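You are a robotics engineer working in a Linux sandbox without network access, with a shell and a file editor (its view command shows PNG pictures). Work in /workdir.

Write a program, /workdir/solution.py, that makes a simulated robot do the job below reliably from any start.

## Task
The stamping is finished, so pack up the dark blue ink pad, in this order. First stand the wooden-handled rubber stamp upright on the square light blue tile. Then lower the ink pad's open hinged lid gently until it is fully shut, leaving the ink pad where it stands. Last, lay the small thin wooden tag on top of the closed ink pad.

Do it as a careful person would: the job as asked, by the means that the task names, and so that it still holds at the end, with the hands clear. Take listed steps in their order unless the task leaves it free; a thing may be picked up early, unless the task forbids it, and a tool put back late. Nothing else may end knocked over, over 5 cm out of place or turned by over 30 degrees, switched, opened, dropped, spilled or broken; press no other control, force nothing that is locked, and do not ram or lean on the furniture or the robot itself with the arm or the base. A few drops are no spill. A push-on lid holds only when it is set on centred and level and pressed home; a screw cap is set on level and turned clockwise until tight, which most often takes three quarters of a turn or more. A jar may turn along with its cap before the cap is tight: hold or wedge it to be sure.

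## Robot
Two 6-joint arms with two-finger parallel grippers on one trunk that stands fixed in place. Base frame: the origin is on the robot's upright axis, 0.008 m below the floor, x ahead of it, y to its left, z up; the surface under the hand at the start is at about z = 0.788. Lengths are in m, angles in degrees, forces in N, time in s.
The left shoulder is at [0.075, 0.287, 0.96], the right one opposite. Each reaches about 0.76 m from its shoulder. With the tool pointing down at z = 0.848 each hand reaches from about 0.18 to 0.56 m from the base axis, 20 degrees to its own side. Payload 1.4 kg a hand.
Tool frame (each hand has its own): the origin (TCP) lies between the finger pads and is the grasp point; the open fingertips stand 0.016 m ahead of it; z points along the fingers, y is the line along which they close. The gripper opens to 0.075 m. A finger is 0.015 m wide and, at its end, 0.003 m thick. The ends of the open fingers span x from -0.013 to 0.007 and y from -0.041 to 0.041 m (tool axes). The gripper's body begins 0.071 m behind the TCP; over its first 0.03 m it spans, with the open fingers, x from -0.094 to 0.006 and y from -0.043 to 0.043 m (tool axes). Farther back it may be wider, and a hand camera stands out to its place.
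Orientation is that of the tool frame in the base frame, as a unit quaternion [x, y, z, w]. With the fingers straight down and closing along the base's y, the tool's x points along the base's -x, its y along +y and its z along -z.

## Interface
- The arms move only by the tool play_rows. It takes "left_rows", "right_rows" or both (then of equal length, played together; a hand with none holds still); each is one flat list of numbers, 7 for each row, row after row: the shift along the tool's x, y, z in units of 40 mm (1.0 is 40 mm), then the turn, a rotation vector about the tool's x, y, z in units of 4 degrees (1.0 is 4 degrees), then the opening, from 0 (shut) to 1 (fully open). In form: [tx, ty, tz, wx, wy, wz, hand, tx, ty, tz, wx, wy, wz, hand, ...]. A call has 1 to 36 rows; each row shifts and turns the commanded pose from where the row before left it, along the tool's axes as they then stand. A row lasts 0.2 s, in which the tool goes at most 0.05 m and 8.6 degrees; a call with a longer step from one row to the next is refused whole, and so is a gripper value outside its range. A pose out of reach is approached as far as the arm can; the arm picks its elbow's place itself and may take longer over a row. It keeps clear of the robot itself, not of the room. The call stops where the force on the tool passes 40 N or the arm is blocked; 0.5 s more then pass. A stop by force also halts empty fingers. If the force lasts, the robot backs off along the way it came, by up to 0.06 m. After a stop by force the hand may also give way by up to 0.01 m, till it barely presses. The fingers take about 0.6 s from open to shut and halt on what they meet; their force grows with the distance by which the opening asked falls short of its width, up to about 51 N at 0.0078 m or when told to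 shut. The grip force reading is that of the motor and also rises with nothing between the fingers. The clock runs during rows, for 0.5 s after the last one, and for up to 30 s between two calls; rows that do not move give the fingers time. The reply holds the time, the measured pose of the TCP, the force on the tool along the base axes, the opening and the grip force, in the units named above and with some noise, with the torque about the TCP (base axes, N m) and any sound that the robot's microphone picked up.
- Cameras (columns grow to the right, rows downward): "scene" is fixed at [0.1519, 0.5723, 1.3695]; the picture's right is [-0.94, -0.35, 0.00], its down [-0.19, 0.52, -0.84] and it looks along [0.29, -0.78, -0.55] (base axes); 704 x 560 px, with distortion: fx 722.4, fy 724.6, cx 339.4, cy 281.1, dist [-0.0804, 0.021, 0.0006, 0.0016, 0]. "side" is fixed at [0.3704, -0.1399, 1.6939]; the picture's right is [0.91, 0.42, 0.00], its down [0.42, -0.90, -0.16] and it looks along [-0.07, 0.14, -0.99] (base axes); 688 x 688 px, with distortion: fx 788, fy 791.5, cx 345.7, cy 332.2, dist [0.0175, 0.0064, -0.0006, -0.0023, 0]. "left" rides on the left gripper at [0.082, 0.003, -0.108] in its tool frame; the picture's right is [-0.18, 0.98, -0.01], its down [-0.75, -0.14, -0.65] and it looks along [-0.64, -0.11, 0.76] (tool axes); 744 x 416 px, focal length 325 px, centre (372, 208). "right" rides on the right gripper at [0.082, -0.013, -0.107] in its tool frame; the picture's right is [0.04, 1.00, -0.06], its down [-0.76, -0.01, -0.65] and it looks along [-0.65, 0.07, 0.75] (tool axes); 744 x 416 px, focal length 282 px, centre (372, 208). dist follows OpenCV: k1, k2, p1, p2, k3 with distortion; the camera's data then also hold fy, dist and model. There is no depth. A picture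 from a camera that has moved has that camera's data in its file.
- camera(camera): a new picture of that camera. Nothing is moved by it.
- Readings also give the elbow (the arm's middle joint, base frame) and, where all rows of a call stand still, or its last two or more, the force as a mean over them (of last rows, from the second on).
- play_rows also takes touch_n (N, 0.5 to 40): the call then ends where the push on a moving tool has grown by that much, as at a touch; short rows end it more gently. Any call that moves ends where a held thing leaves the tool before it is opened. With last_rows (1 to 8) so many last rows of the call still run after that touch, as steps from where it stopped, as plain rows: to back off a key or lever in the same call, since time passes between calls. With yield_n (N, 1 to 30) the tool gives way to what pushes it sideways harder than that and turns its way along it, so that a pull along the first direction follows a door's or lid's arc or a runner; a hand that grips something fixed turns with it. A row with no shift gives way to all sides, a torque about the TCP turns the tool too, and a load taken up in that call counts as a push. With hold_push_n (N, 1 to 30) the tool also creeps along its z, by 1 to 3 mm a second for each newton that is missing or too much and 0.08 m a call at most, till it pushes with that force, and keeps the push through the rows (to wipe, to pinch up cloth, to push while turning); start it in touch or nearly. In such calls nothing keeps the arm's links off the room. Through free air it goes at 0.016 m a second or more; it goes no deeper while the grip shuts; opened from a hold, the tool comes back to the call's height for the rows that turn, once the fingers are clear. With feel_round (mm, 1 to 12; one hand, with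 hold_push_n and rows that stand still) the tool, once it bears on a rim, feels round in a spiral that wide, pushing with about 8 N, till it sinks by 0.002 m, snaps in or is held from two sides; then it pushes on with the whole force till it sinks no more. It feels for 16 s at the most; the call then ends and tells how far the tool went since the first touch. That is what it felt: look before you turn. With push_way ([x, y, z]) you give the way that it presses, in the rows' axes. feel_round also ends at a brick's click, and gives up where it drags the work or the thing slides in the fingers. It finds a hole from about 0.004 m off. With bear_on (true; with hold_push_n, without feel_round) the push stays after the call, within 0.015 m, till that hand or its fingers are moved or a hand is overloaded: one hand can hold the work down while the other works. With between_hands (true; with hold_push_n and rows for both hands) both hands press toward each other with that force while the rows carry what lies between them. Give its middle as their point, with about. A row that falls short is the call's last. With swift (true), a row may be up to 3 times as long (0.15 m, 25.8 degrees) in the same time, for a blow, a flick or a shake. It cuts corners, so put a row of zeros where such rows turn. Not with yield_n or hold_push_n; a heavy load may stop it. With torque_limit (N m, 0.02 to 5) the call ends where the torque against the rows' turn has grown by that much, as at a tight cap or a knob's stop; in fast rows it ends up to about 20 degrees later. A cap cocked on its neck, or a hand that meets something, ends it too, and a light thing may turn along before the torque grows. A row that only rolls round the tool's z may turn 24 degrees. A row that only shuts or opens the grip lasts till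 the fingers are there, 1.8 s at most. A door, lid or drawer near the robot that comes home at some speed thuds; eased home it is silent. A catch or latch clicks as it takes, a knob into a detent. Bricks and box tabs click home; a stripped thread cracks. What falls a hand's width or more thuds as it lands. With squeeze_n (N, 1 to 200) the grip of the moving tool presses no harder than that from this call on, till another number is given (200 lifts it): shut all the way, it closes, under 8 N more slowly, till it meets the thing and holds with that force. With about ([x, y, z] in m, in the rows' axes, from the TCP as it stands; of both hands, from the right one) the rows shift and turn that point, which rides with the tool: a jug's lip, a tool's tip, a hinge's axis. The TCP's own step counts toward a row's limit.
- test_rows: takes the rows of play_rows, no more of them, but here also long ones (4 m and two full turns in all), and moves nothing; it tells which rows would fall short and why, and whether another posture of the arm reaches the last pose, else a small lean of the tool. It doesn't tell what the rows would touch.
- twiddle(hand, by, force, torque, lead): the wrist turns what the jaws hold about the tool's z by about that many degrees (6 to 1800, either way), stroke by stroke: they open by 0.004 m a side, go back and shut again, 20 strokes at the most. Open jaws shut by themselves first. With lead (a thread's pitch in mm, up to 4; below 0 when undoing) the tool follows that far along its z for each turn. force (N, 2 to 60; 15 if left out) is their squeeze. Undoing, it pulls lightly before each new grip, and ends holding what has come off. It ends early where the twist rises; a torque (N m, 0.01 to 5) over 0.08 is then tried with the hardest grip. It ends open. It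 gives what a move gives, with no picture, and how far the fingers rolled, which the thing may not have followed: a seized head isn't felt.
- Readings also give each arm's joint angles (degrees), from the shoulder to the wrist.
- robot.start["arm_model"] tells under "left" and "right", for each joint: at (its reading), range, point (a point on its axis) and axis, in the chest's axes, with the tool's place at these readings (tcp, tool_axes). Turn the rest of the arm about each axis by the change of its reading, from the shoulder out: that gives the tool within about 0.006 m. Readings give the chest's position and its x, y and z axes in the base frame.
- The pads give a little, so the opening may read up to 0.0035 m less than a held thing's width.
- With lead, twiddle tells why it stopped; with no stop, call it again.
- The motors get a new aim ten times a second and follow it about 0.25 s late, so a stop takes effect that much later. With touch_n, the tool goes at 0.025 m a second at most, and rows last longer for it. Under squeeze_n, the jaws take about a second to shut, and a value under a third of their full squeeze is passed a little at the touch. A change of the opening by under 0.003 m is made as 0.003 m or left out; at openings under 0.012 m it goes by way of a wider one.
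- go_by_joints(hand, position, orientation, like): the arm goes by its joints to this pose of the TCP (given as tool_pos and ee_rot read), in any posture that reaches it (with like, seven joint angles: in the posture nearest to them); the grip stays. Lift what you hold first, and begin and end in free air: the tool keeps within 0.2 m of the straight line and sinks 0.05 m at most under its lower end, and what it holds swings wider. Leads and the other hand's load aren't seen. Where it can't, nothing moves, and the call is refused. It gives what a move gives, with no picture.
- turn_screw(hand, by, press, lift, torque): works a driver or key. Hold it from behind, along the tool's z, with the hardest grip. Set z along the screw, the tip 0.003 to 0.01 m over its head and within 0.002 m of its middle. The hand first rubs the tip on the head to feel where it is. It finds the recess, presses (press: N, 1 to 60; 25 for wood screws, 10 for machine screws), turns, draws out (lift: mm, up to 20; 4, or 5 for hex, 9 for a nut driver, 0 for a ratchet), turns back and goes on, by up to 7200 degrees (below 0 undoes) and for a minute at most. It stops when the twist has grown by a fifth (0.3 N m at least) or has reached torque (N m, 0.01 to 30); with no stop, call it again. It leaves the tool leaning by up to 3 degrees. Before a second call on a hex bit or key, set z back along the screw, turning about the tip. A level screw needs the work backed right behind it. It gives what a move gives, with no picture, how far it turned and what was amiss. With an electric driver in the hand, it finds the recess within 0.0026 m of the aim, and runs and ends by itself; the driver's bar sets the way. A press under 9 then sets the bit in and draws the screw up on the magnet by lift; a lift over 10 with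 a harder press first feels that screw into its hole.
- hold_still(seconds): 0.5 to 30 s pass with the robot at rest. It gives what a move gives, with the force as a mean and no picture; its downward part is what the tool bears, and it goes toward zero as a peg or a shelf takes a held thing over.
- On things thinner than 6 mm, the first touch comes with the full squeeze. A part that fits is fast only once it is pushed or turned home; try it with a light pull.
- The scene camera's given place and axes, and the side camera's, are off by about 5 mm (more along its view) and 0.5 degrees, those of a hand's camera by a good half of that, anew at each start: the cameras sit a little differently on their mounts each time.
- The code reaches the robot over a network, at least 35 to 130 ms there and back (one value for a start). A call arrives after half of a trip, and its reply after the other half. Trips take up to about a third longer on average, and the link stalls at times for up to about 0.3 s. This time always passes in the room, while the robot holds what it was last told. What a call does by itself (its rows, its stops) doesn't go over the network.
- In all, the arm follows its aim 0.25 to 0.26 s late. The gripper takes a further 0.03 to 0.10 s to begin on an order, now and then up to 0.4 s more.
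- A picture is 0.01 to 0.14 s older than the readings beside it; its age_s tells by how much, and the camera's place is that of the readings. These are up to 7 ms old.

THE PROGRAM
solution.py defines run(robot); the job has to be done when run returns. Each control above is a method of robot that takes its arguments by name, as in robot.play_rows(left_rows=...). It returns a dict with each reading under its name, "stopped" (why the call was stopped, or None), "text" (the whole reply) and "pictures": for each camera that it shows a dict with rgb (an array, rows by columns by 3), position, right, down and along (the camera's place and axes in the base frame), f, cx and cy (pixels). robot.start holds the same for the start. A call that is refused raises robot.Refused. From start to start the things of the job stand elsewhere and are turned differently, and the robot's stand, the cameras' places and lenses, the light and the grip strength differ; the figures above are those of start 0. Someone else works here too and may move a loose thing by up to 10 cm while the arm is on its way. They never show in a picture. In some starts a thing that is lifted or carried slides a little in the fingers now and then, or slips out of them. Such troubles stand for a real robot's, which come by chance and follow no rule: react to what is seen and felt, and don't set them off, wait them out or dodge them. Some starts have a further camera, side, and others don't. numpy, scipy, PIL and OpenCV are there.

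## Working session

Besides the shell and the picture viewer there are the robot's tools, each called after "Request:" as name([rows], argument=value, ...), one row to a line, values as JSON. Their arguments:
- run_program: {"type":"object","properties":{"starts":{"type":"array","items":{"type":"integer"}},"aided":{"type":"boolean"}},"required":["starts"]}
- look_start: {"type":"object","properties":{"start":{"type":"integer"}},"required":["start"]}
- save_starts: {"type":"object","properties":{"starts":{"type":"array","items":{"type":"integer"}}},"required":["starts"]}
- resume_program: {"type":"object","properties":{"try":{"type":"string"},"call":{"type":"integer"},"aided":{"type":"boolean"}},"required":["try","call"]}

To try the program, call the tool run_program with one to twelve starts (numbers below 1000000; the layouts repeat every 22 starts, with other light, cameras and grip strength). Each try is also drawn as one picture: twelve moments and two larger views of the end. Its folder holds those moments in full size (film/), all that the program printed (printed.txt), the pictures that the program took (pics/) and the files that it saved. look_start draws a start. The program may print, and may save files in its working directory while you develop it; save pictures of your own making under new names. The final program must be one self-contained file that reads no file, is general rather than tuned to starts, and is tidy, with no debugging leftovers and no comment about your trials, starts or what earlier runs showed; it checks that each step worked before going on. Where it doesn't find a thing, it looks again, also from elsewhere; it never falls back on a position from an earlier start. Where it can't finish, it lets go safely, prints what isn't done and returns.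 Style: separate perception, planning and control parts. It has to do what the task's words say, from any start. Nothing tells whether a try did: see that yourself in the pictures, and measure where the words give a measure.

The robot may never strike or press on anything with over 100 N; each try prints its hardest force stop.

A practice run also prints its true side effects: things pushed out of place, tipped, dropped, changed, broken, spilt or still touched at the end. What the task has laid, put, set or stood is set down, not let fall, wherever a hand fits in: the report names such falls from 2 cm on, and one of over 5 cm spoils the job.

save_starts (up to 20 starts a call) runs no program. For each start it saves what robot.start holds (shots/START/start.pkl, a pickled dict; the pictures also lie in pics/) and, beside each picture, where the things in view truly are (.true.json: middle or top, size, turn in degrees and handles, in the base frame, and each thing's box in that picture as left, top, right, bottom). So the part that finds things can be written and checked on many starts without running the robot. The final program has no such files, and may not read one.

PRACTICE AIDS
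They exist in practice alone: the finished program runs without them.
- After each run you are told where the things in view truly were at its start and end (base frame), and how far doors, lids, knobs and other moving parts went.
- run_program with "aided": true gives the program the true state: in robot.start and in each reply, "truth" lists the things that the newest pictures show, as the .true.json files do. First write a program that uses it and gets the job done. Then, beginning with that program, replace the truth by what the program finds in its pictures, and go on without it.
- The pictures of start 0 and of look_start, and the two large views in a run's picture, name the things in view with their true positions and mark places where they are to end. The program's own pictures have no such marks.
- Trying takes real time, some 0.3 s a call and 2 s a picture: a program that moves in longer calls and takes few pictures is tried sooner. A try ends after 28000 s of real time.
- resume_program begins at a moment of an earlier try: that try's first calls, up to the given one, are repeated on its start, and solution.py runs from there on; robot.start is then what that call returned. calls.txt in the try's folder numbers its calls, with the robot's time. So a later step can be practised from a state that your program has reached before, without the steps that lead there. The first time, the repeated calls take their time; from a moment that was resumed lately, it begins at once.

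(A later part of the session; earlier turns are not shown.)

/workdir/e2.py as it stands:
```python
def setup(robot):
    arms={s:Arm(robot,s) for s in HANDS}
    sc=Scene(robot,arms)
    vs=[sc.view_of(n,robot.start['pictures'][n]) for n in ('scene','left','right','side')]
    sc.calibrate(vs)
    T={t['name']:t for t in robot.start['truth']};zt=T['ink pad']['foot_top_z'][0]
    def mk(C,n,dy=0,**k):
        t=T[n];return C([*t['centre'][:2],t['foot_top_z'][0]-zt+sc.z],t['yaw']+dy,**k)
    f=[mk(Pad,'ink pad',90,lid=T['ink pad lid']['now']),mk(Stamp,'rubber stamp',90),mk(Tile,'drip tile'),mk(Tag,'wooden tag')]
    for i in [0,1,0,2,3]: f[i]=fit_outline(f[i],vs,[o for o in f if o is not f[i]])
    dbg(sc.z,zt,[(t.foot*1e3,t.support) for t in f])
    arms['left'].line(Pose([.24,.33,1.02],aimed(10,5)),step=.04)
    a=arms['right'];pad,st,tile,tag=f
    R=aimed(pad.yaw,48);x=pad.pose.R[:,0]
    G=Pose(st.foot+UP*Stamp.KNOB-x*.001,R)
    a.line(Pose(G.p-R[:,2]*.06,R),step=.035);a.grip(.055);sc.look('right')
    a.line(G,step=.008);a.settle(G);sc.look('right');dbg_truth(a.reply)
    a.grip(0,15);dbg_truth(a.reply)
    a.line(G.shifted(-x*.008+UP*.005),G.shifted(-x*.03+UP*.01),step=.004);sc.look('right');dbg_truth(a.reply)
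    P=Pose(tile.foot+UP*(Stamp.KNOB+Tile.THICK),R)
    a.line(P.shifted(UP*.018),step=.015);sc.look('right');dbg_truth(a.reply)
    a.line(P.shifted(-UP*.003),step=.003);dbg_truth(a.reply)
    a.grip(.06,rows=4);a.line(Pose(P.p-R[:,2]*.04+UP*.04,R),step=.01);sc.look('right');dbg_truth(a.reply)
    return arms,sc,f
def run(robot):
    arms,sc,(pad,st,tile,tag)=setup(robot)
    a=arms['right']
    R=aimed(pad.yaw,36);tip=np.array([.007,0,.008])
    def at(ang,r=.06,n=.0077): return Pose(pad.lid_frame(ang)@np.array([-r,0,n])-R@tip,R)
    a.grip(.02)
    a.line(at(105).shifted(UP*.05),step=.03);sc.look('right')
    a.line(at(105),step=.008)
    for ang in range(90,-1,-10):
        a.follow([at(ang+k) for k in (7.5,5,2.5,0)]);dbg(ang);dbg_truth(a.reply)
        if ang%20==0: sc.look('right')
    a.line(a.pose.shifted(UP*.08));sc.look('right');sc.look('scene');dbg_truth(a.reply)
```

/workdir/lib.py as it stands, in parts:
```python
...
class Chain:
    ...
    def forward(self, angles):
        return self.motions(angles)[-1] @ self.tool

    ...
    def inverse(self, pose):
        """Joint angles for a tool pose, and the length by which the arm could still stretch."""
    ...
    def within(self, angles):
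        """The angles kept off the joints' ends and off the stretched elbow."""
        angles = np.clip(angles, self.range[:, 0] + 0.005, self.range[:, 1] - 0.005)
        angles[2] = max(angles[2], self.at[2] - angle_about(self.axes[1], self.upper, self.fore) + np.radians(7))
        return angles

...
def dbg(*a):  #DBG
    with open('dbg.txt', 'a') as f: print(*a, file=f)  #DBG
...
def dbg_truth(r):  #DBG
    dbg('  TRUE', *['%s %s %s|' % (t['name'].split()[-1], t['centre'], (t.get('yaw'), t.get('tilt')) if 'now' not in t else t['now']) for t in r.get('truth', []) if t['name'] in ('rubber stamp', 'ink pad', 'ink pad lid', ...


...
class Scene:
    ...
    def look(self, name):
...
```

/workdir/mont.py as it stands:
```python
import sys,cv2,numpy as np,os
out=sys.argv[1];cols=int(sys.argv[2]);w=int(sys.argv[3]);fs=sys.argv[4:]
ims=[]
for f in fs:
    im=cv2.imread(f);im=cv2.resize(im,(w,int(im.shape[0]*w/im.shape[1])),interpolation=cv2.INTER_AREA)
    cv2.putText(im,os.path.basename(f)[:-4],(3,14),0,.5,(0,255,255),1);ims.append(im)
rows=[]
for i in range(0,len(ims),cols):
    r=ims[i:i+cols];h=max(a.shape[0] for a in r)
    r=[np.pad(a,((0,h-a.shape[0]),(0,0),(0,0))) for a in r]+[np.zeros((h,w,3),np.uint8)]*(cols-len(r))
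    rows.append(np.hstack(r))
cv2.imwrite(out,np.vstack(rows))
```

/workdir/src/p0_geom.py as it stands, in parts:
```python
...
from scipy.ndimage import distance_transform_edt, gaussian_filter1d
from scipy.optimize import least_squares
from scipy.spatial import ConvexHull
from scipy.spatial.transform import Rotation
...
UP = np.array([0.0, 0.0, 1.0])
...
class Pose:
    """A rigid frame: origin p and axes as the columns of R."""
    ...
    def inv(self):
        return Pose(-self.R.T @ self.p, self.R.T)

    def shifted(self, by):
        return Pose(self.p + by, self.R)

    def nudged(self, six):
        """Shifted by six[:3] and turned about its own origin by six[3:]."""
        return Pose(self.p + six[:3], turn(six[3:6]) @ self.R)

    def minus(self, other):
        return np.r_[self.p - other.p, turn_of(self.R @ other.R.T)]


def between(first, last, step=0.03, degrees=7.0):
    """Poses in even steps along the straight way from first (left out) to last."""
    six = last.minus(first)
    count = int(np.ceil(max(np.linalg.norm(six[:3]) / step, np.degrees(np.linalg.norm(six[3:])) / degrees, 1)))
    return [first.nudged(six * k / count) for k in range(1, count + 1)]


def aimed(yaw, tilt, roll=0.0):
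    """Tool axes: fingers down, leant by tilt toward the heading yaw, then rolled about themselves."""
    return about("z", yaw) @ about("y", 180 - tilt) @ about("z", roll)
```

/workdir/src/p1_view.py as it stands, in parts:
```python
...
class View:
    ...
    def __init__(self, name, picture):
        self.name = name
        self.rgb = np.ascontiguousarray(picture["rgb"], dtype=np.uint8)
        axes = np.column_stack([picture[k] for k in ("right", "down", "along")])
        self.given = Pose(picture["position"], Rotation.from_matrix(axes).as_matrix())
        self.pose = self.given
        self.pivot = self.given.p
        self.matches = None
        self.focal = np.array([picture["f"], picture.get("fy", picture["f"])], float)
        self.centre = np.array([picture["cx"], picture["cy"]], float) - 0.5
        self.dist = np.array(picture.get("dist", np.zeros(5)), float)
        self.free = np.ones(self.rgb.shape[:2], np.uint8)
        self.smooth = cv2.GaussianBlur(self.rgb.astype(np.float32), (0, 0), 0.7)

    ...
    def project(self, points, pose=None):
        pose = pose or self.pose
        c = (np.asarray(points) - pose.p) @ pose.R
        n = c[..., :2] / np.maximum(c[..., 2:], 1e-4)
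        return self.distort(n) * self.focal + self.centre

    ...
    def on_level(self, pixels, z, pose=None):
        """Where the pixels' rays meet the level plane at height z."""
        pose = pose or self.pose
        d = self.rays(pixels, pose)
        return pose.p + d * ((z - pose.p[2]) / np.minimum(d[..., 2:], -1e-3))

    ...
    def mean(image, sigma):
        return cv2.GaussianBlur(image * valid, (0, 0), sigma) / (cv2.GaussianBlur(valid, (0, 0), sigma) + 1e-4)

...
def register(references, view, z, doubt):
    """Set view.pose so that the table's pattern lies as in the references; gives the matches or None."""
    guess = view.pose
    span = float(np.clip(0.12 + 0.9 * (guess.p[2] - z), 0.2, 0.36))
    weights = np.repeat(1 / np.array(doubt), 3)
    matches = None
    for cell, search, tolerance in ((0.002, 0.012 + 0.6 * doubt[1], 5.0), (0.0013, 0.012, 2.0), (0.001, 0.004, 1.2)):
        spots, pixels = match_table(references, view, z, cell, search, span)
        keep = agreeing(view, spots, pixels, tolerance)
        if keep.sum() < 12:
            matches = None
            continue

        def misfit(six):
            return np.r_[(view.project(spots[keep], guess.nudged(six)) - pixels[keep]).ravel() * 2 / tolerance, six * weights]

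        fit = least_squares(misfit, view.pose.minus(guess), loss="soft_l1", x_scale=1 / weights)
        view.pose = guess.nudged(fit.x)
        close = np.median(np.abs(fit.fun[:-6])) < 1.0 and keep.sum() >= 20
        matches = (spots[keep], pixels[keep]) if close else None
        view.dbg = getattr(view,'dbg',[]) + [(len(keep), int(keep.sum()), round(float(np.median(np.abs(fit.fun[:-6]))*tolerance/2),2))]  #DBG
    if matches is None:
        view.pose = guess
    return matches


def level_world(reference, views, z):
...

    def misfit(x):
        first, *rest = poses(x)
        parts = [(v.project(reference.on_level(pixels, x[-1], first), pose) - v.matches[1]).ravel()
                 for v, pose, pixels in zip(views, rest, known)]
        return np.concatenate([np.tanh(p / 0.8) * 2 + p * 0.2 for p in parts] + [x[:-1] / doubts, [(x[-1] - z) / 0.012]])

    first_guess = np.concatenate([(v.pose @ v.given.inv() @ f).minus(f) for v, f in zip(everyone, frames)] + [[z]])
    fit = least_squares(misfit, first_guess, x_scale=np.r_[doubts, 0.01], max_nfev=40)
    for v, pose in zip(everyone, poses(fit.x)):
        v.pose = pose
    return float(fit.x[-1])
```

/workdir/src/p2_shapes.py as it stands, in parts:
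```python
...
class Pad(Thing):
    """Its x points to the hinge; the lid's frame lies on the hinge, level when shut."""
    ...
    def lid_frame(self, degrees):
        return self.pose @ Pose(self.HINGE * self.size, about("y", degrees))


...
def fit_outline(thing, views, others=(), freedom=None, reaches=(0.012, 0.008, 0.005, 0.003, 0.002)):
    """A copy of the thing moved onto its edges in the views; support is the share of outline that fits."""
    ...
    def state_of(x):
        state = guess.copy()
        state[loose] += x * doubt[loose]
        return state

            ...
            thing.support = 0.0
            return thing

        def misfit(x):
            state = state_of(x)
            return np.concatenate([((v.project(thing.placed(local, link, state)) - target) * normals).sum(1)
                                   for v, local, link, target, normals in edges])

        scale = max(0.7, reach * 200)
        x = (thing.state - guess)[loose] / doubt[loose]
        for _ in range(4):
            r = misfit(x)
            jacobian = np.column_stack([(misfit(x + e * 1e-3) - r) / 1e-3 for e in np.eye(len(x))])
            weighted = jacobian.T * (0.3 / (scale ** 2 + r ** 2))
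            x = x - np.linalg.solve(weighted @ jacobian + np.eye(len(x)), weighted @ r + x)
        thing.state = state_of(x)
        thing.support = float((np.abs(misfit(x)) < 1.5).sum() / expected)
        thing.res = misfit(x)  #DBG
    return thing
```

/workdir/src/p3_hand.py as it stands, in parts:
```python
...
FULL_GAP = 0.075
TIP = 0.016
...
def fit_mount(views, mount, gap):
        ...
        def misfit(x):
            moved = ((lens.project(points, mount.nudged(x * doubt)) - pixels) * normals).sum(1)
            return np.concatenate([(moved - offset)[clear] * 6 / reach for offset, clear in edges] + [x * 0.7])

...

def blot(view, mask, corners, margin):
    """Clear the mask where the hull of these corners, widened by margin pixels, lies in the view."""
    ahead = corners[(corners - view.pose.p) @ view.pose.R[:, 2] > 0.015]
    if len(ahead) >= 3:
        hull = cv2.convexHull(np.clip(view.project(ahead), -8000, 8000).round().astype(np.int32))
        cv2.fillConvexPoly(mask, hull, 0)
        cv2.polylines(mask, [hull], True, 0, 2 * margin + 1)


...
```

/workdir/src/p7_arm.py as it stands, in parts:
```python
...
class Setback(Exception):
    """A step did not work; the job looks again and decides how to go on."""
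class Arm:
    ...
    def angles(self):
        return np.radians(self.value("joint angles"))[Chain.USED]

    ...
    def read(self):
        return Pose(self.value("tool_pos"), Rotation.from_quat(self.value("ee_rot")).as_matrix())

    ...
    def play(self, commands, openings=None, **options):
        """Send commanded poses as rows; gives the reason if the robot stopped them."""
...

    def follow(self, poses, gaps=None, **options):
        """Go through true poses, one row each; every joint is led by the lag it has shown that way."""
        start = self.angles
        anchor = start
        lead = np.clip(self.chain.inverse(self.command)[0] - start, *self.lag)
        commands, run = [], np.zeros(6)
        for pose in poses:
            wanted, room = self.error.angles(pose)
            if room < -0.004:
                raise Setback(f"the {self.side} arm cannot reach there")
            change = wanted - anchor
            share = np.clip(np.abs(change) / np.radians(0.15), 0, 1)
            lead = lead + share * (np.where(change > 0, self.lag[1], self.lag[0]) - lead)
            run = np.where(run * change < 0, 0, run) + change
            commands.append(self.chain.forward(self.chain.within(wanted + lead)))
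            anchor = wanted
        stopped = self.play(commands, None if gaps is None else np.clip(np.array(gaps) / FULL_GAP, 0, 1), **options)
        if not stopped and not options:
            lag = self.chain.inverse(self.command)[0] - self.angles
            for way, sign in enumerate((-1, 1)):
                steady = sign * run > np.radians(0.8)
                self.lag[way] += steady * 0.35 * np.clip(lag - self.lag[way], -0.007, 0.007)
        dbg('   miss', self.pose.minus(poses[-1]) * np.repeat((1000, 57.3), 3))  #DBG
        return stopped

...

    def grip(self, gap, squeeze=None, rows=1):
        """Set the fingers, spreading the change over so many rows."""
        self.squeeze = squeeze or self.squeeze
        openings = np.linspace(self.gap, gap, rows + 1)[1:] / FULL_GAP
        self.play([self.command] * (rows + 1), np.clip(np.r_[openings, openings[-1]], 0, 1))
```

Request:
run_program(starts=[9], aided=true)

```text
start 9: the program ran to its end; ended at 53 s after 40 calls; force stops 0; side effects: none; picture: runs/006_start9/film.png
truly, at the start (base frame, m): rubber stamp middle [0.508, -0.085, 0.838], turned -88.0 degrees; drip tile middle [0.404, -0.205, 0.793], turned 66.0 degrees; ink pad lid middle [0.523, -0.085, 0.834], turned to 90.7 degrees (shut 0.0, open 180.0); wooden tag middle [0.342, 0.122, 0.791], turned 91.0 degrees; ink pad middle [0.481, -0.087, 0.797], turned -88.0 degrees; wide blue brush middle [0.514, 0.411, 0.796], turned -78.0 degrees; thin red brush middle [0.56, 0.357, 0.793], turned -80.0 degrees; button middle [0.524, -0.283, 0.792], turned -41.0 degrees; button middle [0.534, -0.314, 0.792], turned 6.0 degrees; button middle [0.562, -0.238, 0.792], turned -38.0 degrees; button middle [0.587, -0.337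, 0.792], turned 26.0 degrees; button middle [0.581, -0.364, 0.792], turned 140.0 degrees; red paint pot middle [0.665, 0.224, 0.812], turned -28.0 degrees; sponge middle [0.562, 0.567, 0.806]; brush water glass middle [0.656, 0.451, 0.836], turned -88.0 degrees; crayon middle [0.538, -0.455, 0.794], turned -61.0 degrees
truly, at the end (base frame, m): rubber stamp middle [0.4, -0.207, 0.83], turned -88.0 degrees; drip tile middle [0.404, -0.205, 0.793], turned 66.0 degrees; ink pad lid middle [0.482, -0.087, 0.806], turned to 3.7 degrees (shut 0.0, open 180.0); wooden tag middle [0.342, 0.122, 0.791], turned 91.0 degrees; ink pad middle [0.482, -0.087, 0.797], turned -88.0 degrees; button middle [0.562, -0.238, 0.792], turned -38.0 degrees; tall jute-wrapped can middle [0.646, 0.039, 0.845], turned -83.0 degrees; button middle [0.524, -0.283, 0.792], turned -41.0 degrees; button middle [0.534, -0.314, 0.792], turned 6.0 degrees; short jute-wrapped can middle [0.71, -0.009, 0.824], turned -58.0 degrees; button middle [0.587, -0.337, 0.792], turned 26.0 degrees; button middle [0.581, -0.364, 0.792], turned 140.0 degrees; wide blue brush middle [0.514, 0.411, 0.796], turned -78.0 degrees; red paint pot middle [0.665, 0.224, 0.812], turned -28.0 degrees; crayon middle [0.538, -0.455, 0.794], turned -61.0 degrees; thin red brush middle [0.56, 0.357, 0.793], turned -80.0 degrees
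truly, parts that move: ink pad lid turns from 0 (shut) to 180 (open) degrees: 90.7 at the start, 3.1 to 92.2 on the way, 3.7 at the end; loaded hot glue stick slides from 0 (shut) to 46 (open) mm: 0 at the start, 0 to 0 on the way, 0 at the end
```

```bash
cd /workdir; d=$(ls -d runs/* | tail -1); cat $d/dbg.txt | sed 's/tile \[[^|]*|//; s/tag \[[^|]*|//; s/stamp \[[^|]*|//' | tail -n +30
```

```text
  TRUE   lid [0.524, -0.085, 0.834] 92.2|  pad [0.481, -0.087, 0.797] (-88.0, 0)|
 t 24.6 r 5 [ 407.5 -205.4  851.1] lag [ 0.2  0.9  1.  -0.7  0.1  0. ] F [ 0.7 -1.   0.3] gap 60.5 
 t 26.7 r 8 [ 373.8 -207.2  919.5] lag [ 0.4  0.1 -0.8  0.5  0.6  0.4] F [ 0.2 -1.5 -2.4] gap 60.5 
   miss [-0.8 -0.5  2.7  0.3 -0.6  0. ]
look right (41, 41, 1.56) False [0. 0. 0. 0. 0. 0.]
  TRUE   lid [0.524, -0.085, 0.834] 92.2|  pad [0.481, -0.087, 0.797] (-88.0, 0)|
 t 30.5 r 2 [ 373.9 -207.4  920.7] lag [ 0.3  0.2 -0.6  0.2  0.3  0.3] F [ 1.9  1.4 -2.3] gap 21.5 
 t 32.5 r 7 [540.5 -82.8 913.7] lag [ 0.1  0.9 -1.   0.6 -0.6  0.2] F [-8.5 -4.9 -2. ] gap 21.5 
   miss [-1.1  1.2  0.5 -0.  -0.2 -0.1]
look right (153, 150, 2.56) False [ 0.  0.  0.  0. -0. -0.]
 t 35.0 r 7 [540.5 -82.7 864.8] lag [-0.3  1.4 -0.2  0.2 -0.3 -0.2] F [1.2 0.9 2.8] gap 21.5 
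   miss [-1.1  1.3  1.6  0.3 -0.4  0.2]
 t 36.4 r 4 [525.3 -85.1 864.3] lag [ 0.1 -1.   0.4 -0.5  0.1  0.2] F [ 4.7  2.3 -0.7] gap 21.5 
   miss [-1.  -0.4 -2.9 -0.4  0.2 -0.2]
90
  TRUE   lid [0.515, -0.086, 0.835] 77.9|  pad [0.481, -0.087, 0.797] (-88.0, 0)|
 t 37.8 r 4 [516.  -87.2 866.2] lag [ 0.5 -0.8  0.2 -0.2  0.5  0.5] F [ 5.1  1.4 -0.5] gap 21.5 
   miss [ 0.2 -2.1 -1.5 -0.1  0.1 -0. ]
80
  TRUE   lid [0.512, -0.086, 0.834] 72.4|  pad [0.481, -0.087, 0.797] (-88.0, 0)|
look right (131, 128, 4.0) False [ 0.  0.  0.  0. -0.  0.]
 t 39.6 r 4 [505.  -86.5 865. ] lag [ 0.3 -0.8  0.1 -0.3  0.3  0.1] F [ 5.   2.1 -0.5] gap 21.5 
   miss [-0.4 -1.  -1.3 -0.1  0.1 -0.3]
70
  TRUE   lid [0.493, -0.086, 0.825] 39.6|  pad [0.481, -0.087, 0.797] (-88.0, 0)|
 t 41.0 r 4 [494.6 -86.2 862.3] lag [ 0.2 -0.9  0.3 -0.5  0.4  0.6] F [ 5.3  2.3 -0.7] gap 21.5 
   miss [-0.7 -0.2 -0.8 -0.3  0.2  0.3]
60
  TRUE   lid [0.482, -0.087, 0.806] 3.7|  pad [0.482, -0.087, 0.797] (-88.0, 0)|
look right (78, 74, 3.26) False [ 0.  0.  0. -0. -0. -0.]
 t 42.9 r 4 [486.  -86.3 857.7] lag [ 0.3 -0.8  0.1 -0.1  0.6  0.3] F [ 4.3  3.  -1. ] gap 21.5 
   miss [ 0.   0.  -0.4  0.1 -0.1  0.1]
50
  TRUE   lid [0.482, -0.087, 0.806] 3.7|  pad [0.482, -0.087, 0.797] (-88.0, 0)|
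 t 44.3 r 4 [478.1 -87.5 851.2] lag [ 0.4 -0.8 -0.   0.1  0.7  0.5] F [ 4.9  2.4 -2.1] gap 21.5 
   miss [ 0.4 -0.8 -0.5  0.1 -0.1  0.1]
40
  TRUE   lid [0.482, -0.087, 0.806] 3.7|  pad [0.482, -0.087, 0.797] (-88.0, 0)|
look right (52, 50, 4.39) False [ 0.  0.  0.  0. -0.  0.]
 t 46.1 r 4 [471.  -86.8 844.3] lag [ 0.3 -0.8  0.1  0.   0.6  0.4] F [4.8 2.1 0.8] gap 21.5 
   miss [ 0.4  0.2  0.4  0.1 -0.1  0.1]
30
  TRUE   lid [0.482, -0.087, 0.806] 3.7|  pad [0.482, -0.087, 0.797] (-88.0, 0)|
 t 47.4 r 4 [466.2 -87.  836.5] lag [ 0.3  0.3  0.4 -0.2  0.4  0.4] F [2.2 1.1 2.3] gap 21.5 
   miss [ 1.2  0.3  1.5 -0.  -0.2 -0. ]
20
  TRUE   lid [0.482, -0.087, 0.806] 3.7|  pad [0.482, -0.087, 0.797] (-88.0, 0)|
look right (81, 80, 2.98) False [ 0.  0.  0. -0.  0.  0.]
 t 49.2 r 4 [463.5 -86.6 826.9] lag [0.4 0.9 0.5 0.  0.5 0.4] F [-0.7 -0.5  2.8] gap 21.5 
   miss [ 2.5  0.9  1.7  0.2 -0.3  0. ]
10
  TRUE   lid [0.482, -0.087, 0.806] 3.6|  pad [0.482, -0.087, 0.797] (-88.0, 0)|
 t 50.6 r 4 [465.3 -85.1 825.1] lag [ 0.2  1.7  1.   0.2 -0.1  0.3] F [-0.7 -1.4  5.5] gap 21.5 
   miss [ 6.6  2.4 10.1  0.5 -1.7 -0.3]
0
  TRUE   lid [0.482, -0.087, 0.805] 3.1|  pad [0.482, -0.087, 0.797] (-88.0, 0)|
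look right (34, 33, 2.37) False [ 0.  0.  0. -0. -0. -0.]
 t 52.6 r 5 [465.3 -85.4 906.4] lag [ 0.3 -0.5 -1.   0.7  0.1  0.4] F [ 0.  -1.3 -2.8] gap 21.5 
   miss [-0.  -0.4  1.3  0.2 -0.2  0.1]
look right (15, 15, 3.9) False [ 0.  0.  0. -0.  0.  0.]
  TRUE   lid [0.482, -0.087, 0.806] 3.7|  pad [0.482, -0.087, 0.797] (-88.0, 0)|
```

```bash
cd /workdir; d=$(ls -d runs/* | tail -1); head -29 $d/dbg.txt | grep -v 'miss\|TRUE' | cut -c1-200; cd $d/pics; python3 /workdir/mont.py /workdir/v/a.png 2 744 $(ls *right.png | sed -n '3p;7p;8p;9p;12p;13p')
```

```text
0.7886678749617503 0.79 [(array([481.1, -86.6, 788.7]), 0.9336384439359268), (array([507.2, -85.6, 802.7]), 0.9888888888888889), (array([ 404.3, -205.5,  788.7]), 0.8808510638297873), (array([342.8, 1
 t 2.8 l 2 [ 240.8  330.6 1022.4] lag [-0.2 -0.6  0.9 -0.4 -0.4 -0.3] F [ 4.7 -0.3  3.9] gap 74.9 
 t 4.7 r 7 [462.7 -88.1 895.4] lag [ 0.5  0.3  0.6 -0.2  0.6 -0.2] F [ 1.  -1.9  2.5] gap 74.9 
 t 5.9 r 2 [462.4 -88.7 894.6] lag [ 0.5  0.3  0.4 -0.   0.6  0.2] F [ 0. -1.  3.] gap 55.0 
look right (62, 61, 4.16) False [ 0.  0.  0. -0. -0.  0.]
 t 8.5 r 8 [505.  -86.1 857.1] lag [-0.4  0.6 -0.4 -0.7 -0.6 -0.4] F [-4.6 -1.8  1.2] gap 55.0 
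 t 9.4 r 1 [507.5 -84.4 859.1] lag [-0.3 -0.3  0.1 -0.1 -0.4 -0.3] F [-2.1 -1.6  0.3] gap 55.0 
 t 10.1 r 1 [503.6 -86.7 855.9] lag [-0.3 -0.5  0.3 -0.1  0.  -0.1] F [ 1.5  1.7 -0.9] gap 55.0 
 t 11.1 r 2 [507.5 -85.6 859. ] lag [-0.2 -0.5 -0.1 -0.4  0.2  0.1] F [-0.7 -0.7 -0.4] gap 55.0 
look right (77, 73, 1.61) False [ 0.  0.  0. -0.  0.  0.]
 t 14.7 r 2 [508.7 -86.  860.5] lag [-0.2 -0.4 -0.1 -0.2 -0.2 -0.1] F [1.1 0.1 0.7] gap 25.4 
 t 17.0 r 9 [473.2 -86.5 865.3] lag [ 0.2 -0.8  0.1 -0.2  0.6  0.4] F [ 3.5  2.8 -1.4] gap 25.4 
look right (75, 69, 3.67) False [0. 0. 0. 0. 0. 0.]
 t 20.0 r 10 [ 403.7 -206.4  867.5] lag [-0.1 -0.8  0.6 -1.1 -0.2 -0.3] F [ 2.5  2.7 -0.6] gap 25.4 
look right (117, 112, 0.66) False [ 0.  0.  0.  0. -0. -0.]
 t 22.4 r 7 [ 407.5 -206.1  850.5] lag [ 0.3  0.8  1.  -0.7  0.1  0.1] F [-0.5 -0.5  4.5] gap 25.4 
```

View /workdir/v/a.png

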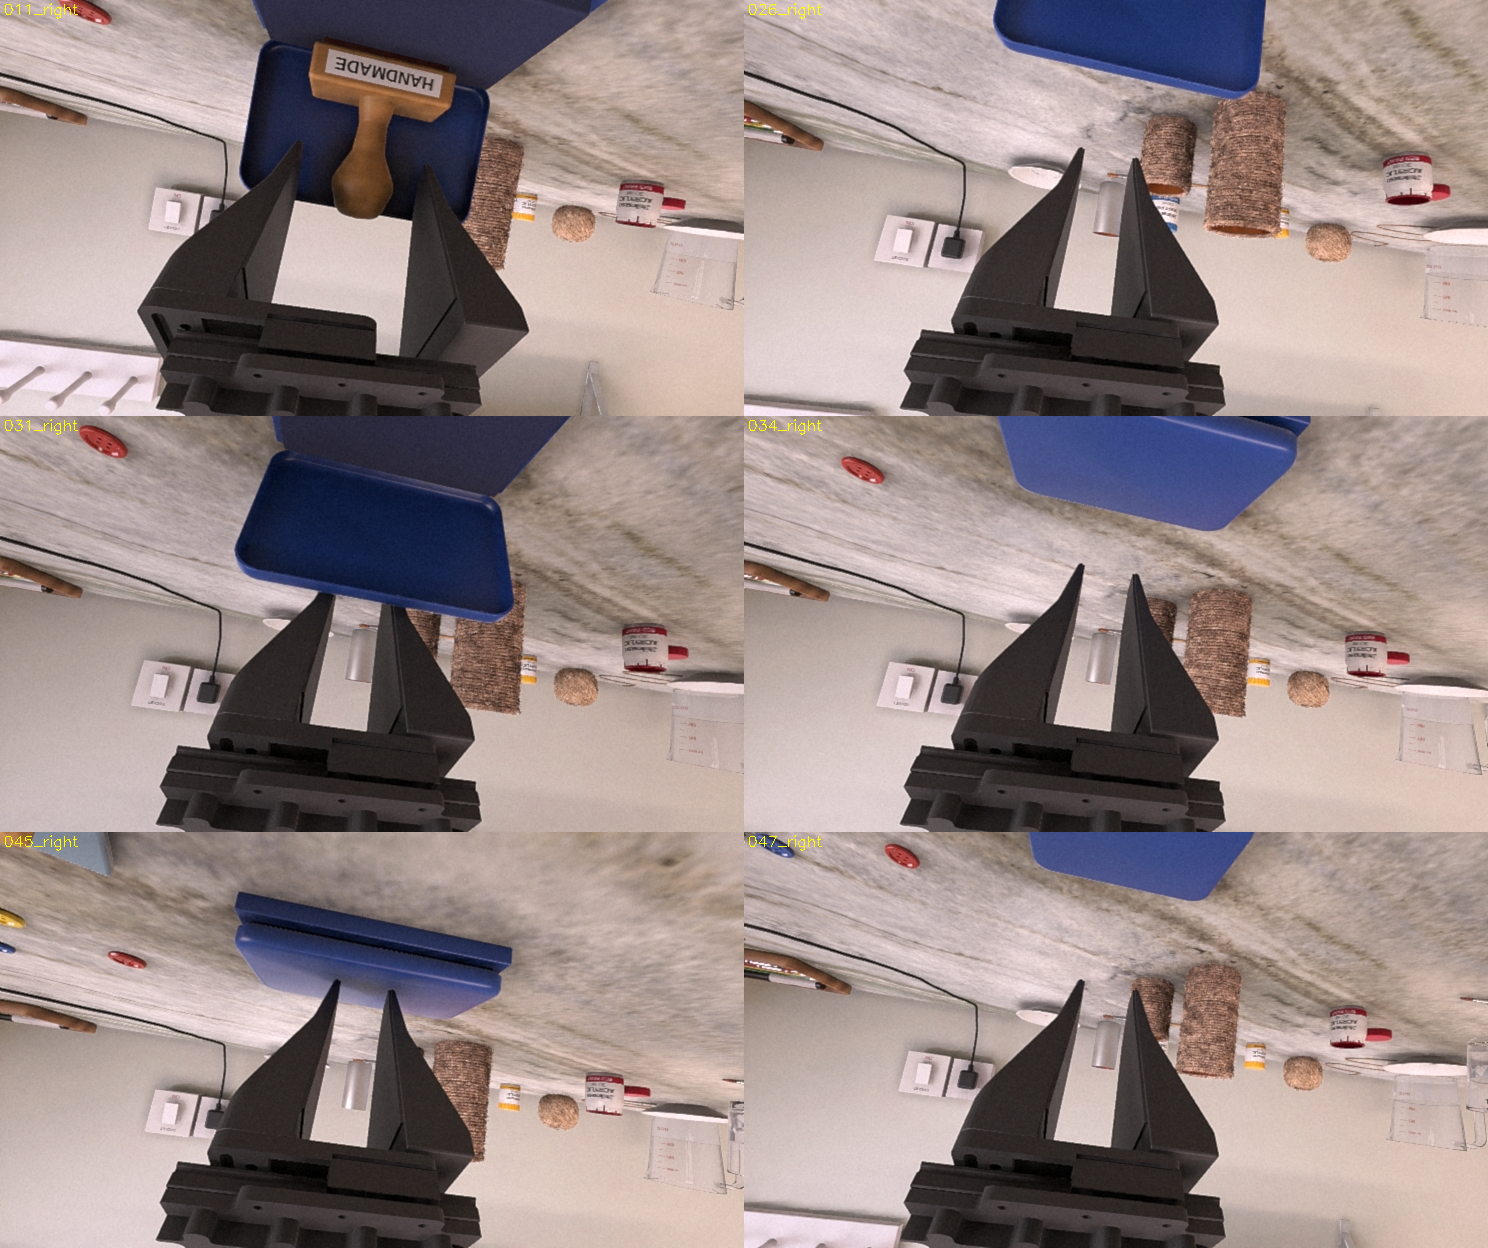

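```bash
cd /workdir; cat >> src/p0_geom.py <<'E'


def robust_fit(misfit, x, scale, trust=1.0, rounds=6):
    """Gauss-Newton steps that discount misfits beyond scale; x counts in units of its prior doubt."""
    for _ in range(rounds):
        r = misfit(x)
        slope = np.column_stack([(misfit(x + e * 1e-3) - r) / 1e-3 for e in np.eye(len(x))])
        weighted = slope.T * (trust / (scale ** 2 + r ** 2))
        x = x - np.linalg.solve(weighted @ slope + np.eye(len(x)), weighted @ r + x)
    return x
E
python3 - <<'E'
import re
def sub(f,a,b,new):
    s=open(f).read();i=s.index(a);j=s.index(b,i) if b else len(s);open(f,'w').write(s[:i]+new+s[j:])
f='/workdir/src/p1_view.py'
sub(f,"    weights = np.repeat(1 /","    matches = None","    doubts = np.repeat(doubt, 3)\n")
sub(f,"        def misfit(six):","    if matches is None",'''        def misfit(x):
            return (view.project(spots[keep], guess.nudged(x * doubts)) - pixels[keep]).ravel()

        x = robust_fit(misfit, view.pose.minus(guess) / doubts, 50.0, 2500.0, 3)
        x = robust_fit(misfit, x, tolerance / 2, 1.0, 3)
        view.pose = guess.nudged(x * doubts)
        close = np.median(np.abs(misfit(x))) < 0.6 and keep.sum() >= 20 and np.abs(x).max() < 5
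        matches = (spots[keep], pixels[keep]) if close else None
        view.dbg = getattr(view,'dbg',[]) + [(len(keep), int(keep.sum()), round(float(np.median(np.abs(misfit(x)))),2))]  #DBG
''')
sub(f,"        first, *rest = poses(x)",None,'''        first, *rest = poses(x[:-1] * doubts)
        return np.concatenate([(v.project(reference.on_level(pixels, z + x[-1] * 0.012, first), pose) - v.matches[1]).ravel()
                               for v, pose, pixels in zip(views, rest, known)])

    x = np.concatenate([(v.pose @ v.given.inv() @ f).minus(f) for v, f in zip(everyone, frames)]) / doubts
    x = robust_fit(misfit, robust_fit(misfit, np.r_[x, 0], 5.0, 100.0, 4), 0.5, 1.0, 4)
    for v, pose in zip(everyone, poses(x[:-1] * doubts)):
        v.pose = pose
    return float(z + x[-1] * 0.012)
''')
f='/workdir/src/p2_shapes.py'
sub(f,"        scale = max(0.7","        thing.state = state_of(x)","        x = robust_fit(misfit, (thing.state - guess)[loose] / doubt[loose], max(0.7, reach * 250), 0.3, 4)\n")
f='/workdir/src/p3_hand.py'
sub(f,"            return np.concatenate([(moved","\n\ndef blot",'''            return np.concatenate([(moved - offset)[clear] for offset, clear in edges])

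        x = robust_fit(misfit, x, reach / 6, 1.0, 4)
    return mount.nudged(x * doubt) if (np.abs(misfit(x)) < 1).sum() > 0.6 * len(points) else mount
''')
f='/workdir/src/p7_arm.py'
sub(f,"    def follow(","    def grip(",'''    def follow(self, poses, gaps=None, contact=False, **options):
        """Go through true poses, one row each; every joint is led by the lag it has shown that way."""
        path = [self.angles]
        for pose in poses:
            wanted, room = self.error.angles(pose)
            if room < -0.004:
                raise Setback(f"the {self.side} arm cannot reach there")
            path.append(wanted)
        rest = self.lag.mean(0)
        lead = np.clip(self.chain.inverse(self.command)[0] - path[0], *self.lag)
        commands, run = [], np.zeros(6)
        for before, wanted in zip(path, path[1:]):
            change = wanted - before
            run = np.where(run * change < 0, 0, run) + change
            aim = rest + (self.lag[1] - rest) * np.clip(run / np.radians(0.15), -1, 1)
            lead = lead + 0.7 * (aim - lead)
            commands.append(wanted + lead)
        if not contact:
            commands.append(path[-1] + rest)
        openings = None if gaps is None else np.clip(np.r_[gaps, gaps[-1]] / FULL_GAP, 0, 1)
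        stopped = self.play([self.chain.forward(self.chain.within(q)) for q in commands], openings, **options)
        if not (stopped or contact):
            short = np.clip(self.chain.within(path[-1]) - self.angles, -0.005, 0.005)
            self.lag += 0.35 * short * (np.outer((-1, 1), run) > np.radians(0.5))
            self.lag.sort(axis=0)
        dbg('   miss', self.pose.minus(poses[-1]) * np.repeat((1000, 57.3), 3), np.degrees(self.angles - path[-1]), np.sign(run))  #DBG
        return stopped

    def line(self, *goals, step=0.02, **options):
        """Go straight through the goals, at most step (m) in a row, and ease off at the last."""
        ends = [self.pose, *goals]
        poses = ends[:1] + [p for a, b in zip(ends, ends[1:]) for p in between(a, b, step, min(7.0, step * 500))]
        last = poses[-1].minus(poses[-2])
        return self.follow(poses[1:-1] + [poses[-2].nudged(last * share) for share in (0.55, 0.87, 1.0)], **options)

    def settle(self, goal, tolerance=0.0012, tries=3):
        for _ in range(tries):
            if np.linalg.norm(self.pose.p - goal.p) < tolerance:
                break
            self.line(goal, step=0.004)

''')
s=open('/workdir/src/p0_geom.py').read().replace("from scipy.optimize import least_squares\n","");open('/workdir/src/p0_geom.py','w').write(s)
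s=open('/workdir/e2.py').read();s=s[:s.index('def run(')]
s=s.replace("R=aimed(pad.yaw,48)","R=aimed(pad.yaw,54)").replace("-x*.001","-x*.003")
open('/workdir/e2.py','w').write(s)
E
cat > ed.py <<'E'
def sub(f,a,b,new):
    f='/workdir/src/'+f;s=open(f).read();i=s.index(a);j=s.index(b,i) if b else len(s);open(f,'w').write(s[:i]+new+s[j:])
def rep(f,a,b):
    f='/workdir/src/'+f;s=open(f).read();assert s.count(a)==1,(s.count(a),a);open(f,'w').write(s.replace(a,b))
E
cat > e3.py <<'E'
def cage(pad,phi,tilt,gap,depth,roll,y=0,clear=0.0):
    """lower finger's inner face touches the lip; its tip pokes depth past the lip"""
    R=aimed(pad.yaw,tilt,roll);up=R[:,1]*np.sign(R[2,1])
    lip=pad.lid_frame(phi)@np.array([-Pad.LID_LENGTH*pad.size,y,0])
    return Pose(lip+up*(gap/2-clear)+R[:,2]*(depth-TIP),R)
def lower(a,sc,pad):
    roll=-90
    g=.022
    a.grip(.032)
    P=cage(pad,pad.lid,35,.032,-.004,roll,clear=.015)
    a.line(a.pose.shifted(UP*.03),P.shifted(UP*.04),step=.03);v=sc.look('right')
    pad=fit_outline(pad,[v,sc.look('scene')]);dbg('pad',pad.foot*1e3,pad.lid,pad.support)
    P=cage(pad,pad.lid,35,.032,.004,roll,clear=.015)
    a.line(P,step=.008);sc.look('right');dbg_truth(a.reply)
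    def at(phi):
        g=np.interp(phi,[0,75,pad.lid],[.014,.014,.032]);c=np.interp(phi,[0,75,pad.lid],[0,.0,.015])
        return cage(pad,phi,np.interp(phi,[10,60],[68,35]),g,np.interp(phi,[5,20,75,pad.lid],[.005,.008,.008,.004]),roll,clear=c),g
    phi=pad.lid
    for to in [82,75,65,50,35,20,12,8,6,4]:
        ps=[at(x) for x in np.linspace(phi,to,7)[1:]];phi=to
        a.follow([p for p,g in ps],[g for p,g in ps]);dbg(to);dbg_truth(a.reply)
        if to in(65,20,8,4): sc.look('right');sc.look('scene')
    for i in range(5):
        a.line(at(4)[0].shifted(-pad.pose.R[:,0]*.002*(i+1)),step=.001);dbg_truth(a.reply)
    a.line(a.pose.shifted(-pad.pose.R[:,0]*.02+UP*.01),a.pose.shifted(UP*.09-pad.pose.R[:,0]*.02));a.grip(.012)
    return pad
def press(a,sc,pad):
    R=aimed(pad.yaw+20,20);tip=np.array([.006,0,.016])
    P=Pose(pad.lid_frame(3.7)@np.array([-.058,0,.0077])-R@tip,R)
    a.line(P.shifted(UP*.06),P.shifted(UP*.02));v=sc.look('right');dbg(fit_outline(pad,[v]).lid)
    for d in range(0,45,5):
        a.line(P.shifted(-UP*d*.001),step=.002,contact=True);dbg(d);dbg_truth(a.reply)
        if [t for t in a.reply['truth'] if t['name']=='ink pad lid'][0]['now']<.5: break
    a.line(P.shifted(UP*.03));sc.look('right');sc.look('scene');dbg_truth(a.reply)
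def run(robot):
    arms,sc,(pad,st,tile,tag)=setup(robot)
    a=arms['right']
    pad=lower(a,sc,pad);pad.state[7]=.06
    press(a,sc,pad)
E
cat > sh.sh <<'E'
#!/bin/bash
d=${1:-$(ls -d /workdir/runs/* | tail -1)}; cat $d/dbg.txt | sed 's/tile \[[^|]*|//; s/tag \[[^|]*|//; s/stamp \[[^|]*|//; s/lid \[[^]]*\]/lid/; s/ lag \[[^]]*\]//'
E
chmod +x sh.sh; python3 build.py e2.py e3.py
```

```text
(no output)
```

Request:
run_program(starts=[9], aided=true)

```text
start 9: the program ran to its end; ended at 89 s after 55 calls; force stops 0; side effects: none; picture: runs/007_start9/film.png
truly, at the start (base frame, m): rubber stamp middle [0.508, -0.085, 0.838], turned -88.0 degrees; drip tile middle [0.404, -0.205, 0.793], turned 66.0 degrees; ink pad lid middle [0.523, -0.085, 0.834], turned to 90.7 degrees (shut 0.0, open 180.0); wooden tag middle [0.342, 0.122, 0.791], turned 91.0 degrees; ink pad middle [0.481, -0.087, 0.797], turned -88.0 degrees; wide blue brush middle [0.514, 0.411, 0.796], turned -78.0 degrees; thin red brush middle [0.56, 0.357, 0.793], turned -80.0 degrees; button middle [0.524, -0.283, 0.792], turned -41.0 degrees; button middle [0.534, -0.314, 0.792], turned 6.0 degrees; button middle [0.562, -0.238, 0.792], turned -38.0 degrees; button middle [0.587, -0.337, 0.792], turned 26.0 degrees; button middle [0.581, -0.364, 0.792], turned 140.0 degrees; red paint pot middle [0.665, 0.224, 0.812], turned -28.0 degrees; sponge middle [0.562, 0.567, 0.806]; brush water glass middle [0.656, 0.451, 0.836], turned -88.0 degrees; crayon middle [0.538, -0.455, 0.794], turned -61.0 degrees
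truly, at the end (base frame, m): rubber stamp middle [0.407, -0.206, 0.83], turned -88.0 degrees; drip tile middle [0.404, -0.205, 0.793], turned 66.0 degrees; ink pad lid middle [0.495, -0.086, 0.803], turned to 0.0 degrees (shut 0.0, open 180.0); wooden tag middle [0.342, 0.122, 0.791], turned 91.0 degrees; ink pad middle [0.495, -0.086, 0.797], turned -88.0 degrees; button middle [0.562, -0.238, 0.792], turned -38.0 degrees; button middle [0.524, -0.283, 0.792], turned -41.0 degrees; tall jute-wrapped can middle [0.646, 0.039, 0.845], turned -83.0 degrees; button middle [0.534, -0.314, 0.792], turned 6.0 degrees; short jute-wrapped can middle [0.71, -0.009, 0.824], turned -58.0 degrees; button middle [0.587, -0.337, 0.792], turned 26.0 degrees; button middle [0.581, -0.364, 0.792], turned 140.0 degrees; wide blue brush middle [0.514, 0.411, 0.796], turned -78.0 degrees; red paint pot middle [0.665, 0.224, 0.812], turned -28.0 degrees; crayon middle [0.538, -0.455, 0.794], turned -61.0 degrees; thin red brush middle [0.56, 0.357, 0.793], turned -80.0 degrees
truly, parts that move: ink pad lid turns from 0 (shut) to 180 (open) degrees: 90.7 at the start, -0 to 90.8 on the way, 0 at the end; loaded hot glue stick slides from 0 (shut) to 46 (open) mm: 0 at the start, 0 to 0 on the way, 0 at the end
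```

```bash
cd /workdir; ./sh.sh | sed 's/\(miss \[[^]]*\]\).*/\1/' | tr -s ' ' | cut -c1-150
```

```text
0.7885888879702926 0.79 [(array([481.1, -86.6, 788.6]), 0.9336384439359268), (array([507.2, -85.6, 802.6]), 0.9888888888888889), (array([ 404.3, -205.
 t 3.3 l 5 [ 241. 329.7 1022. ] F [1.1 0.2 2.2] gap 74.9 
 miss [ 1. -0.3 2. 0.3 -0.4 0.1]
 t 6.2 r 11 [455.2 -89.5 892.1] F [ 4.3 2.1 -0.6] gap 74.9 
 miss [-0.4 -1.8 -1.3 -0.1 0.3 -0.1]
 t 7.3 r 2 [455.6 -89.3 892. ] F [-0.2 -0.7 0.7] gap 55.0 
look right (184, 182, 0.06) True [-1.6 -2.1 -1. -0.7 0.3 0.5]
 t 10.5 r 11 [503.5 -85.4 857.7] F [ 1.4 1.5 -0.4] gap 55.0 
 miss [-0.7 0.3 -0.4 -0.3 0.2 -0.1]
look right (177, 173, 0.08) True [-0.3 0.7 -0.2 -0. 0.2 0.2]
 TRUE lid 90.7| pad [0.481, -0.087, 0.797] (-88.0, 0)|
 t 14.1 r 2 [503.2 -84.4 857.5] F [-1.5 0. -0.6] gap 25.4 
 TRUE lid 90.7| pad [0.481, -0.086, 0.797] (-88.0, 0)|
 t 17.1 r 12 [470.6 -87.9 862.9] F [-1.1 -0.9 -0.2] gap 25.4 
 miss [-3.6 -0.9 -5.2 -0.4 1. 0.4]
look right (203, 188, 0.07) True [ 0.5 -1.2 -0.1 -0.1 0.1 -0. ]
 TRUE lid 90.8| pad [0.481, -0.086, 0.797] (-88.0, 0)|
 t 20.4 r 12 [ 402.9 -205.8 867.2] F [-0.7 -0.5 0.3] gap 25.4 
 miss [-1.3 -0.2 -0.7 -0.2 0.3 -0. ]
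look right (145, 131, 0.11) True [-0. 1.1 0.8 0.3 0. 0. ]
 TRUE lid 90.8| pad [0.481, -0.086, 0.797] (-88.0, 0)|
 t 23.6 r 11 [ 410.7 -204.7 853.9] F [-0.1 -1. 1.3] gap 25.4 
 miss [ 6.4 0.8 7. 0.3 -1.9 -0.2]
 TRUE lid 90.8| pad [0.481, -0.086, 0.797] (-88.0, 0)|
 t 25.9 r 5 [ 406.7 -205.9 849.7] F [0.3 0.4 0.2] gap 60.5 
 t 28.7 r 11 [ 372. -207. 914.1] F [-1.3 -0.4 0.8] gap 60.5 
 miss [ 0.1 -0.1 0.7 0.1 -0.5 -0. ]
look right (155, 145, 0.11) True [-0.6 -0. -0.4 0.1 -0.1 0. ]
 TRUE lid 90.8| pad [0.481, -0.086, 0.797] (-88.0, 0)|
 t 31.7 r 2 [ 370.9 -206.7 913.1] F [-1.2 -0.8 0.9] gap 32.0 
 t 36.0 r 19 [507.6 -85. 923.3] F [1. 1.2 0. ] gap 32.0 
 miss [ 0.1 0.4 -1.8 0.2 0.1 0. ]
look right (339, 330, 0.08) True [-0.8 -0.1 -0.8 -0.3 0.2 -0.3]
pad [480.9 -86.4 788.6] 90.5093794820892 0.9576271186440678
 t 39.3 r 9 [511.2 -86.9 878.3] F [-2.9 -2.5 -1.8] gap 32.0 
 miss [-1. -1.8 -0.6 -0.4 0.4 -0. ]
look right (335, 327, 0.08) True [ 0.2 1.2 0.4 0.1 -0. 0.1]
 TRUE lid 90.8| pad [0.481, -0.086, 0.797] (-88.0, 0)|
 t 41.8 r 7 [506. -86.1 876.2] F [ 0.6 0.6 -1.8] gap 22.6 
 miss [ 0.5 -0.8 -2.1 -0.3 -0.2 -0.2]
82
 TRUE lid 90.6| pad [0.481, -0.086, 0.797] (-88.0, 0)|
 t 43.8 r 7 [501.8 -85.9 877.9] F [0.6 1. 0.6] gap 13.7 
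 miss [ 1.7 -0.4 1.3 0.1 -0.5 -0.1]
75
 TRUE lid 89.0| pad [0.481, -0.086, 0.797] (-88.0, 0)|
 t 45.8 r 7 [493.9 -85.3 877. ] F [-1.2 -0.6 0.8] gap 14.0 
 miss [ 5.5 0.8 4.6 0.1 -1.4 -0.2]
65
 TRUE lid 83.5| pad [0.481, -0.086, 0.797] (-88.0, 0)|
look right (298, 294, 0.08) True [ 0.9 -1.4 0.4 -0.1 -0.1 -0.1]
 t 48.4 r 7 [476.3 -87.2 871.2] F [1.3 2.1 1.9] gap 14.0 
 miss [ 4.9 -0.4 8.8 0.1 -1.9 -0.7]
50
 TRUE lid 69.4| pad [0.481, -0.086, 0.797] (-88.0, 0)|
 t 50.4 r 7 [454.5 -87.8 846.5] F [-0.2 -0.3 0.8] gap 13.7 
 miss [-2.4 -0.4 -1.8 -0.3 0.5 0.2]
35
 TRUE lid 33.7| pad [0.494, -0.086, 0.797] (-88.0, 0)|
 t 52.3 r 7 [445.9 -88.4 830.6] F [-1.8 -2. 1.4] gap 13.7 
 miss [-0.5 -0.6 -0.6 -0.1 0.2 0.1]
20
 TRUE lid 3.7| pad [0.494, -0.086, 0.797] (-88.0, 0)|
look right (345, 322, 0.11) True [ 1.1 -0.2 -1.4 -0.2 -0. 0.1]
 t 54.8 r 7 [440.2 -88.9 821.4] F [-0.1 -0.5 -2. ] gap 13.7 
 miss [-1.1 -0.9 -0.4 -0.4 0.3 0.1]
12
 TRUE lid 3.7| pad [0.494, -0.086, 0.797] (-88.0, 0)|
 t 56.8 r 7 [437.7 -88.4 814.4] F [ 1.6 1. -4. ] gap 13.7 
 miss [-1.8 -0.3 -2.6 -0.2 0.4 0.2]
8
 TRUE lid 3.7| pad [0.494, -0.086, 0.797] (-88.0, 0)|
look right (205, 182, 0.18) True [ 0.2 0.4 0.2 -0. -0. 0.1]
 t 59.2 r 7 [437.6 -89.5 812.9] F [-0.6 -1.1 -0.1] gap 13.7 
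 miss [-1.2 -1.4 -1.8 -0.4 0.2 -0.1]
6
 TRUE lid 3.7| pad [0.494, -0.086, 0.797] (-88.0, 0)|
 t 61.1 r 7 [438.3 -88.3 810.7] F [0.1 0.1 0. ] gap 13.7 
 miss [-0.1 -0.1 -1.6 0. -0.2 0.1]
4
 TRUE lid 3.7| pad [0.494, -0.086, 0.797] (-88.0, 0)|
look right (184, 165, 0.18) True [-0. 0.2 0.3 0.1 -0. 0.1]
 t 63.3 r 6 [436. -88.4 810.5] F [ 0.7 0.2 -1.7] gap 13.7 
 miss [-0.4 -0.2 -1.7 -0. 0. -0. ]
 TRUE lid 3.7| pad [0.494, -0.086, 0.797] (-88.0, 0)|
 t 65.0 r 6 [434. -88.6 811.3] F [-0.4 -0.7 1.9] gap 13.7 
 miss [-0.4 -0.3 -1. -0.4 0.3 0.2]
 TRUE lid 3.7| pad [0.494, -0.086, 0.797] (-88.0, 0)|
 t 66.6 r 5 [431.6 -89.3 811.5] F [-1. -0.4 -0.9] gap 13.7 
 miss [-0.8 -1. -0.8 -0.4 0.2 -0. ]
 TRUE lid 3.7| pad [0.494, -0.086, 0.797] (-88.0, 0)|
 t 68.2 r 5 [429.2 -88. 811. ] F [-0.6 -1.5 -3.3] gap 13.7 
 miss [-1.3 0.5 -1.2 -0.2 0.2 0.2]
 TRUE lid 3.7| pad [0.494, -0.086, 0.797] (-88.0, 0)|
 t 69.7 r 5 [426.9 -90.6 810.6] F [-0.2 -0.9 -0.2] gap 13.7 
 miss [-1.6 -2. -1.6 -0.3 0.1 -0.2]
 TRUE lid 3.7| pad [0.494, -0.086, 0.797] (-88.0, 0)|
 t 72.1 r 9 [407.2 -91.7 899.6] F [1.3 1. 0. ] gap 13.7 
 miss [ 0.4 -0.3 -1.1 -0.1 0.1 -0. ]
 t 73.0 r 2 [407.2 -91.7 899.6] F [ 1.5 0.5 -0.3] gap 13.7 
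 t 77.2 r 18 [459. -86.8 842.2] F [ 0.1 -0.5 -0.9] gap 13.7 
 miss [-1.4 0.4 -2.9 -0.3 0.3 -0.1]
look right (325, 316, 0.07) True [-1.2 0.2 -0.1 0.2 0. -0. ]
4.383174189578059
 t 80.5 r 11 [459.6 -88.2 826.6] F [-2. -0.6 2.3] gap 13.7 
 miss [-0.8 -1.1 1.4 -0.1 0.3 -0.1]
0
 TRUE lid 3.4| pad [0.494, -0.086, 0.797] (-88.0, 0)|
 t 82.3 r 6 [459. -87. 825.8] F [-1.1 -0.3 4.9] gap 13.7 
 miss [-1.4 0.2 5.7 -0.2 0.2 -0. ]
5
 TRUE lid 2.9| pad [0.494, -0.086, 0.797] (-88.0, 0)|
 t 84.5 r 8 [459.9 -87.1 824.5] F [-2.7 -1. 5.8] gap 13.7 
 miss [-0.6 0. 9.4 0. 0.1 -0.1]
10
 TRUE lid 2.4| pad [0.495, -0.086, 0.797] (-88.0, 0)|
 t 87.1 r 10 [460.1 -86.5 822.4] F [-3.1 -0.4 7.3] gap 13.7 heard: click
 miss [-0.3 0.7 12.3 -0.1 0. 0.1]
15
 TRUE lid 0.2| pad [0.495, -0.086, 0.797] (-88.0, 0)|
 t 88.6 r 5 [460.9 -87.3 855.4] F [4.7 2.8 0.9] gap 13.7 
 miss [ 0.5 -0.1 0.3 -0.3 0.2 -0.1]
look right (339, 332, 0.07) True [-0. -0.1 -0.4 -0. 0. -0. ]
 TRUE lid -0.0| pad [0.495, -0.086, 0.797] (-88.0, 0)|
```

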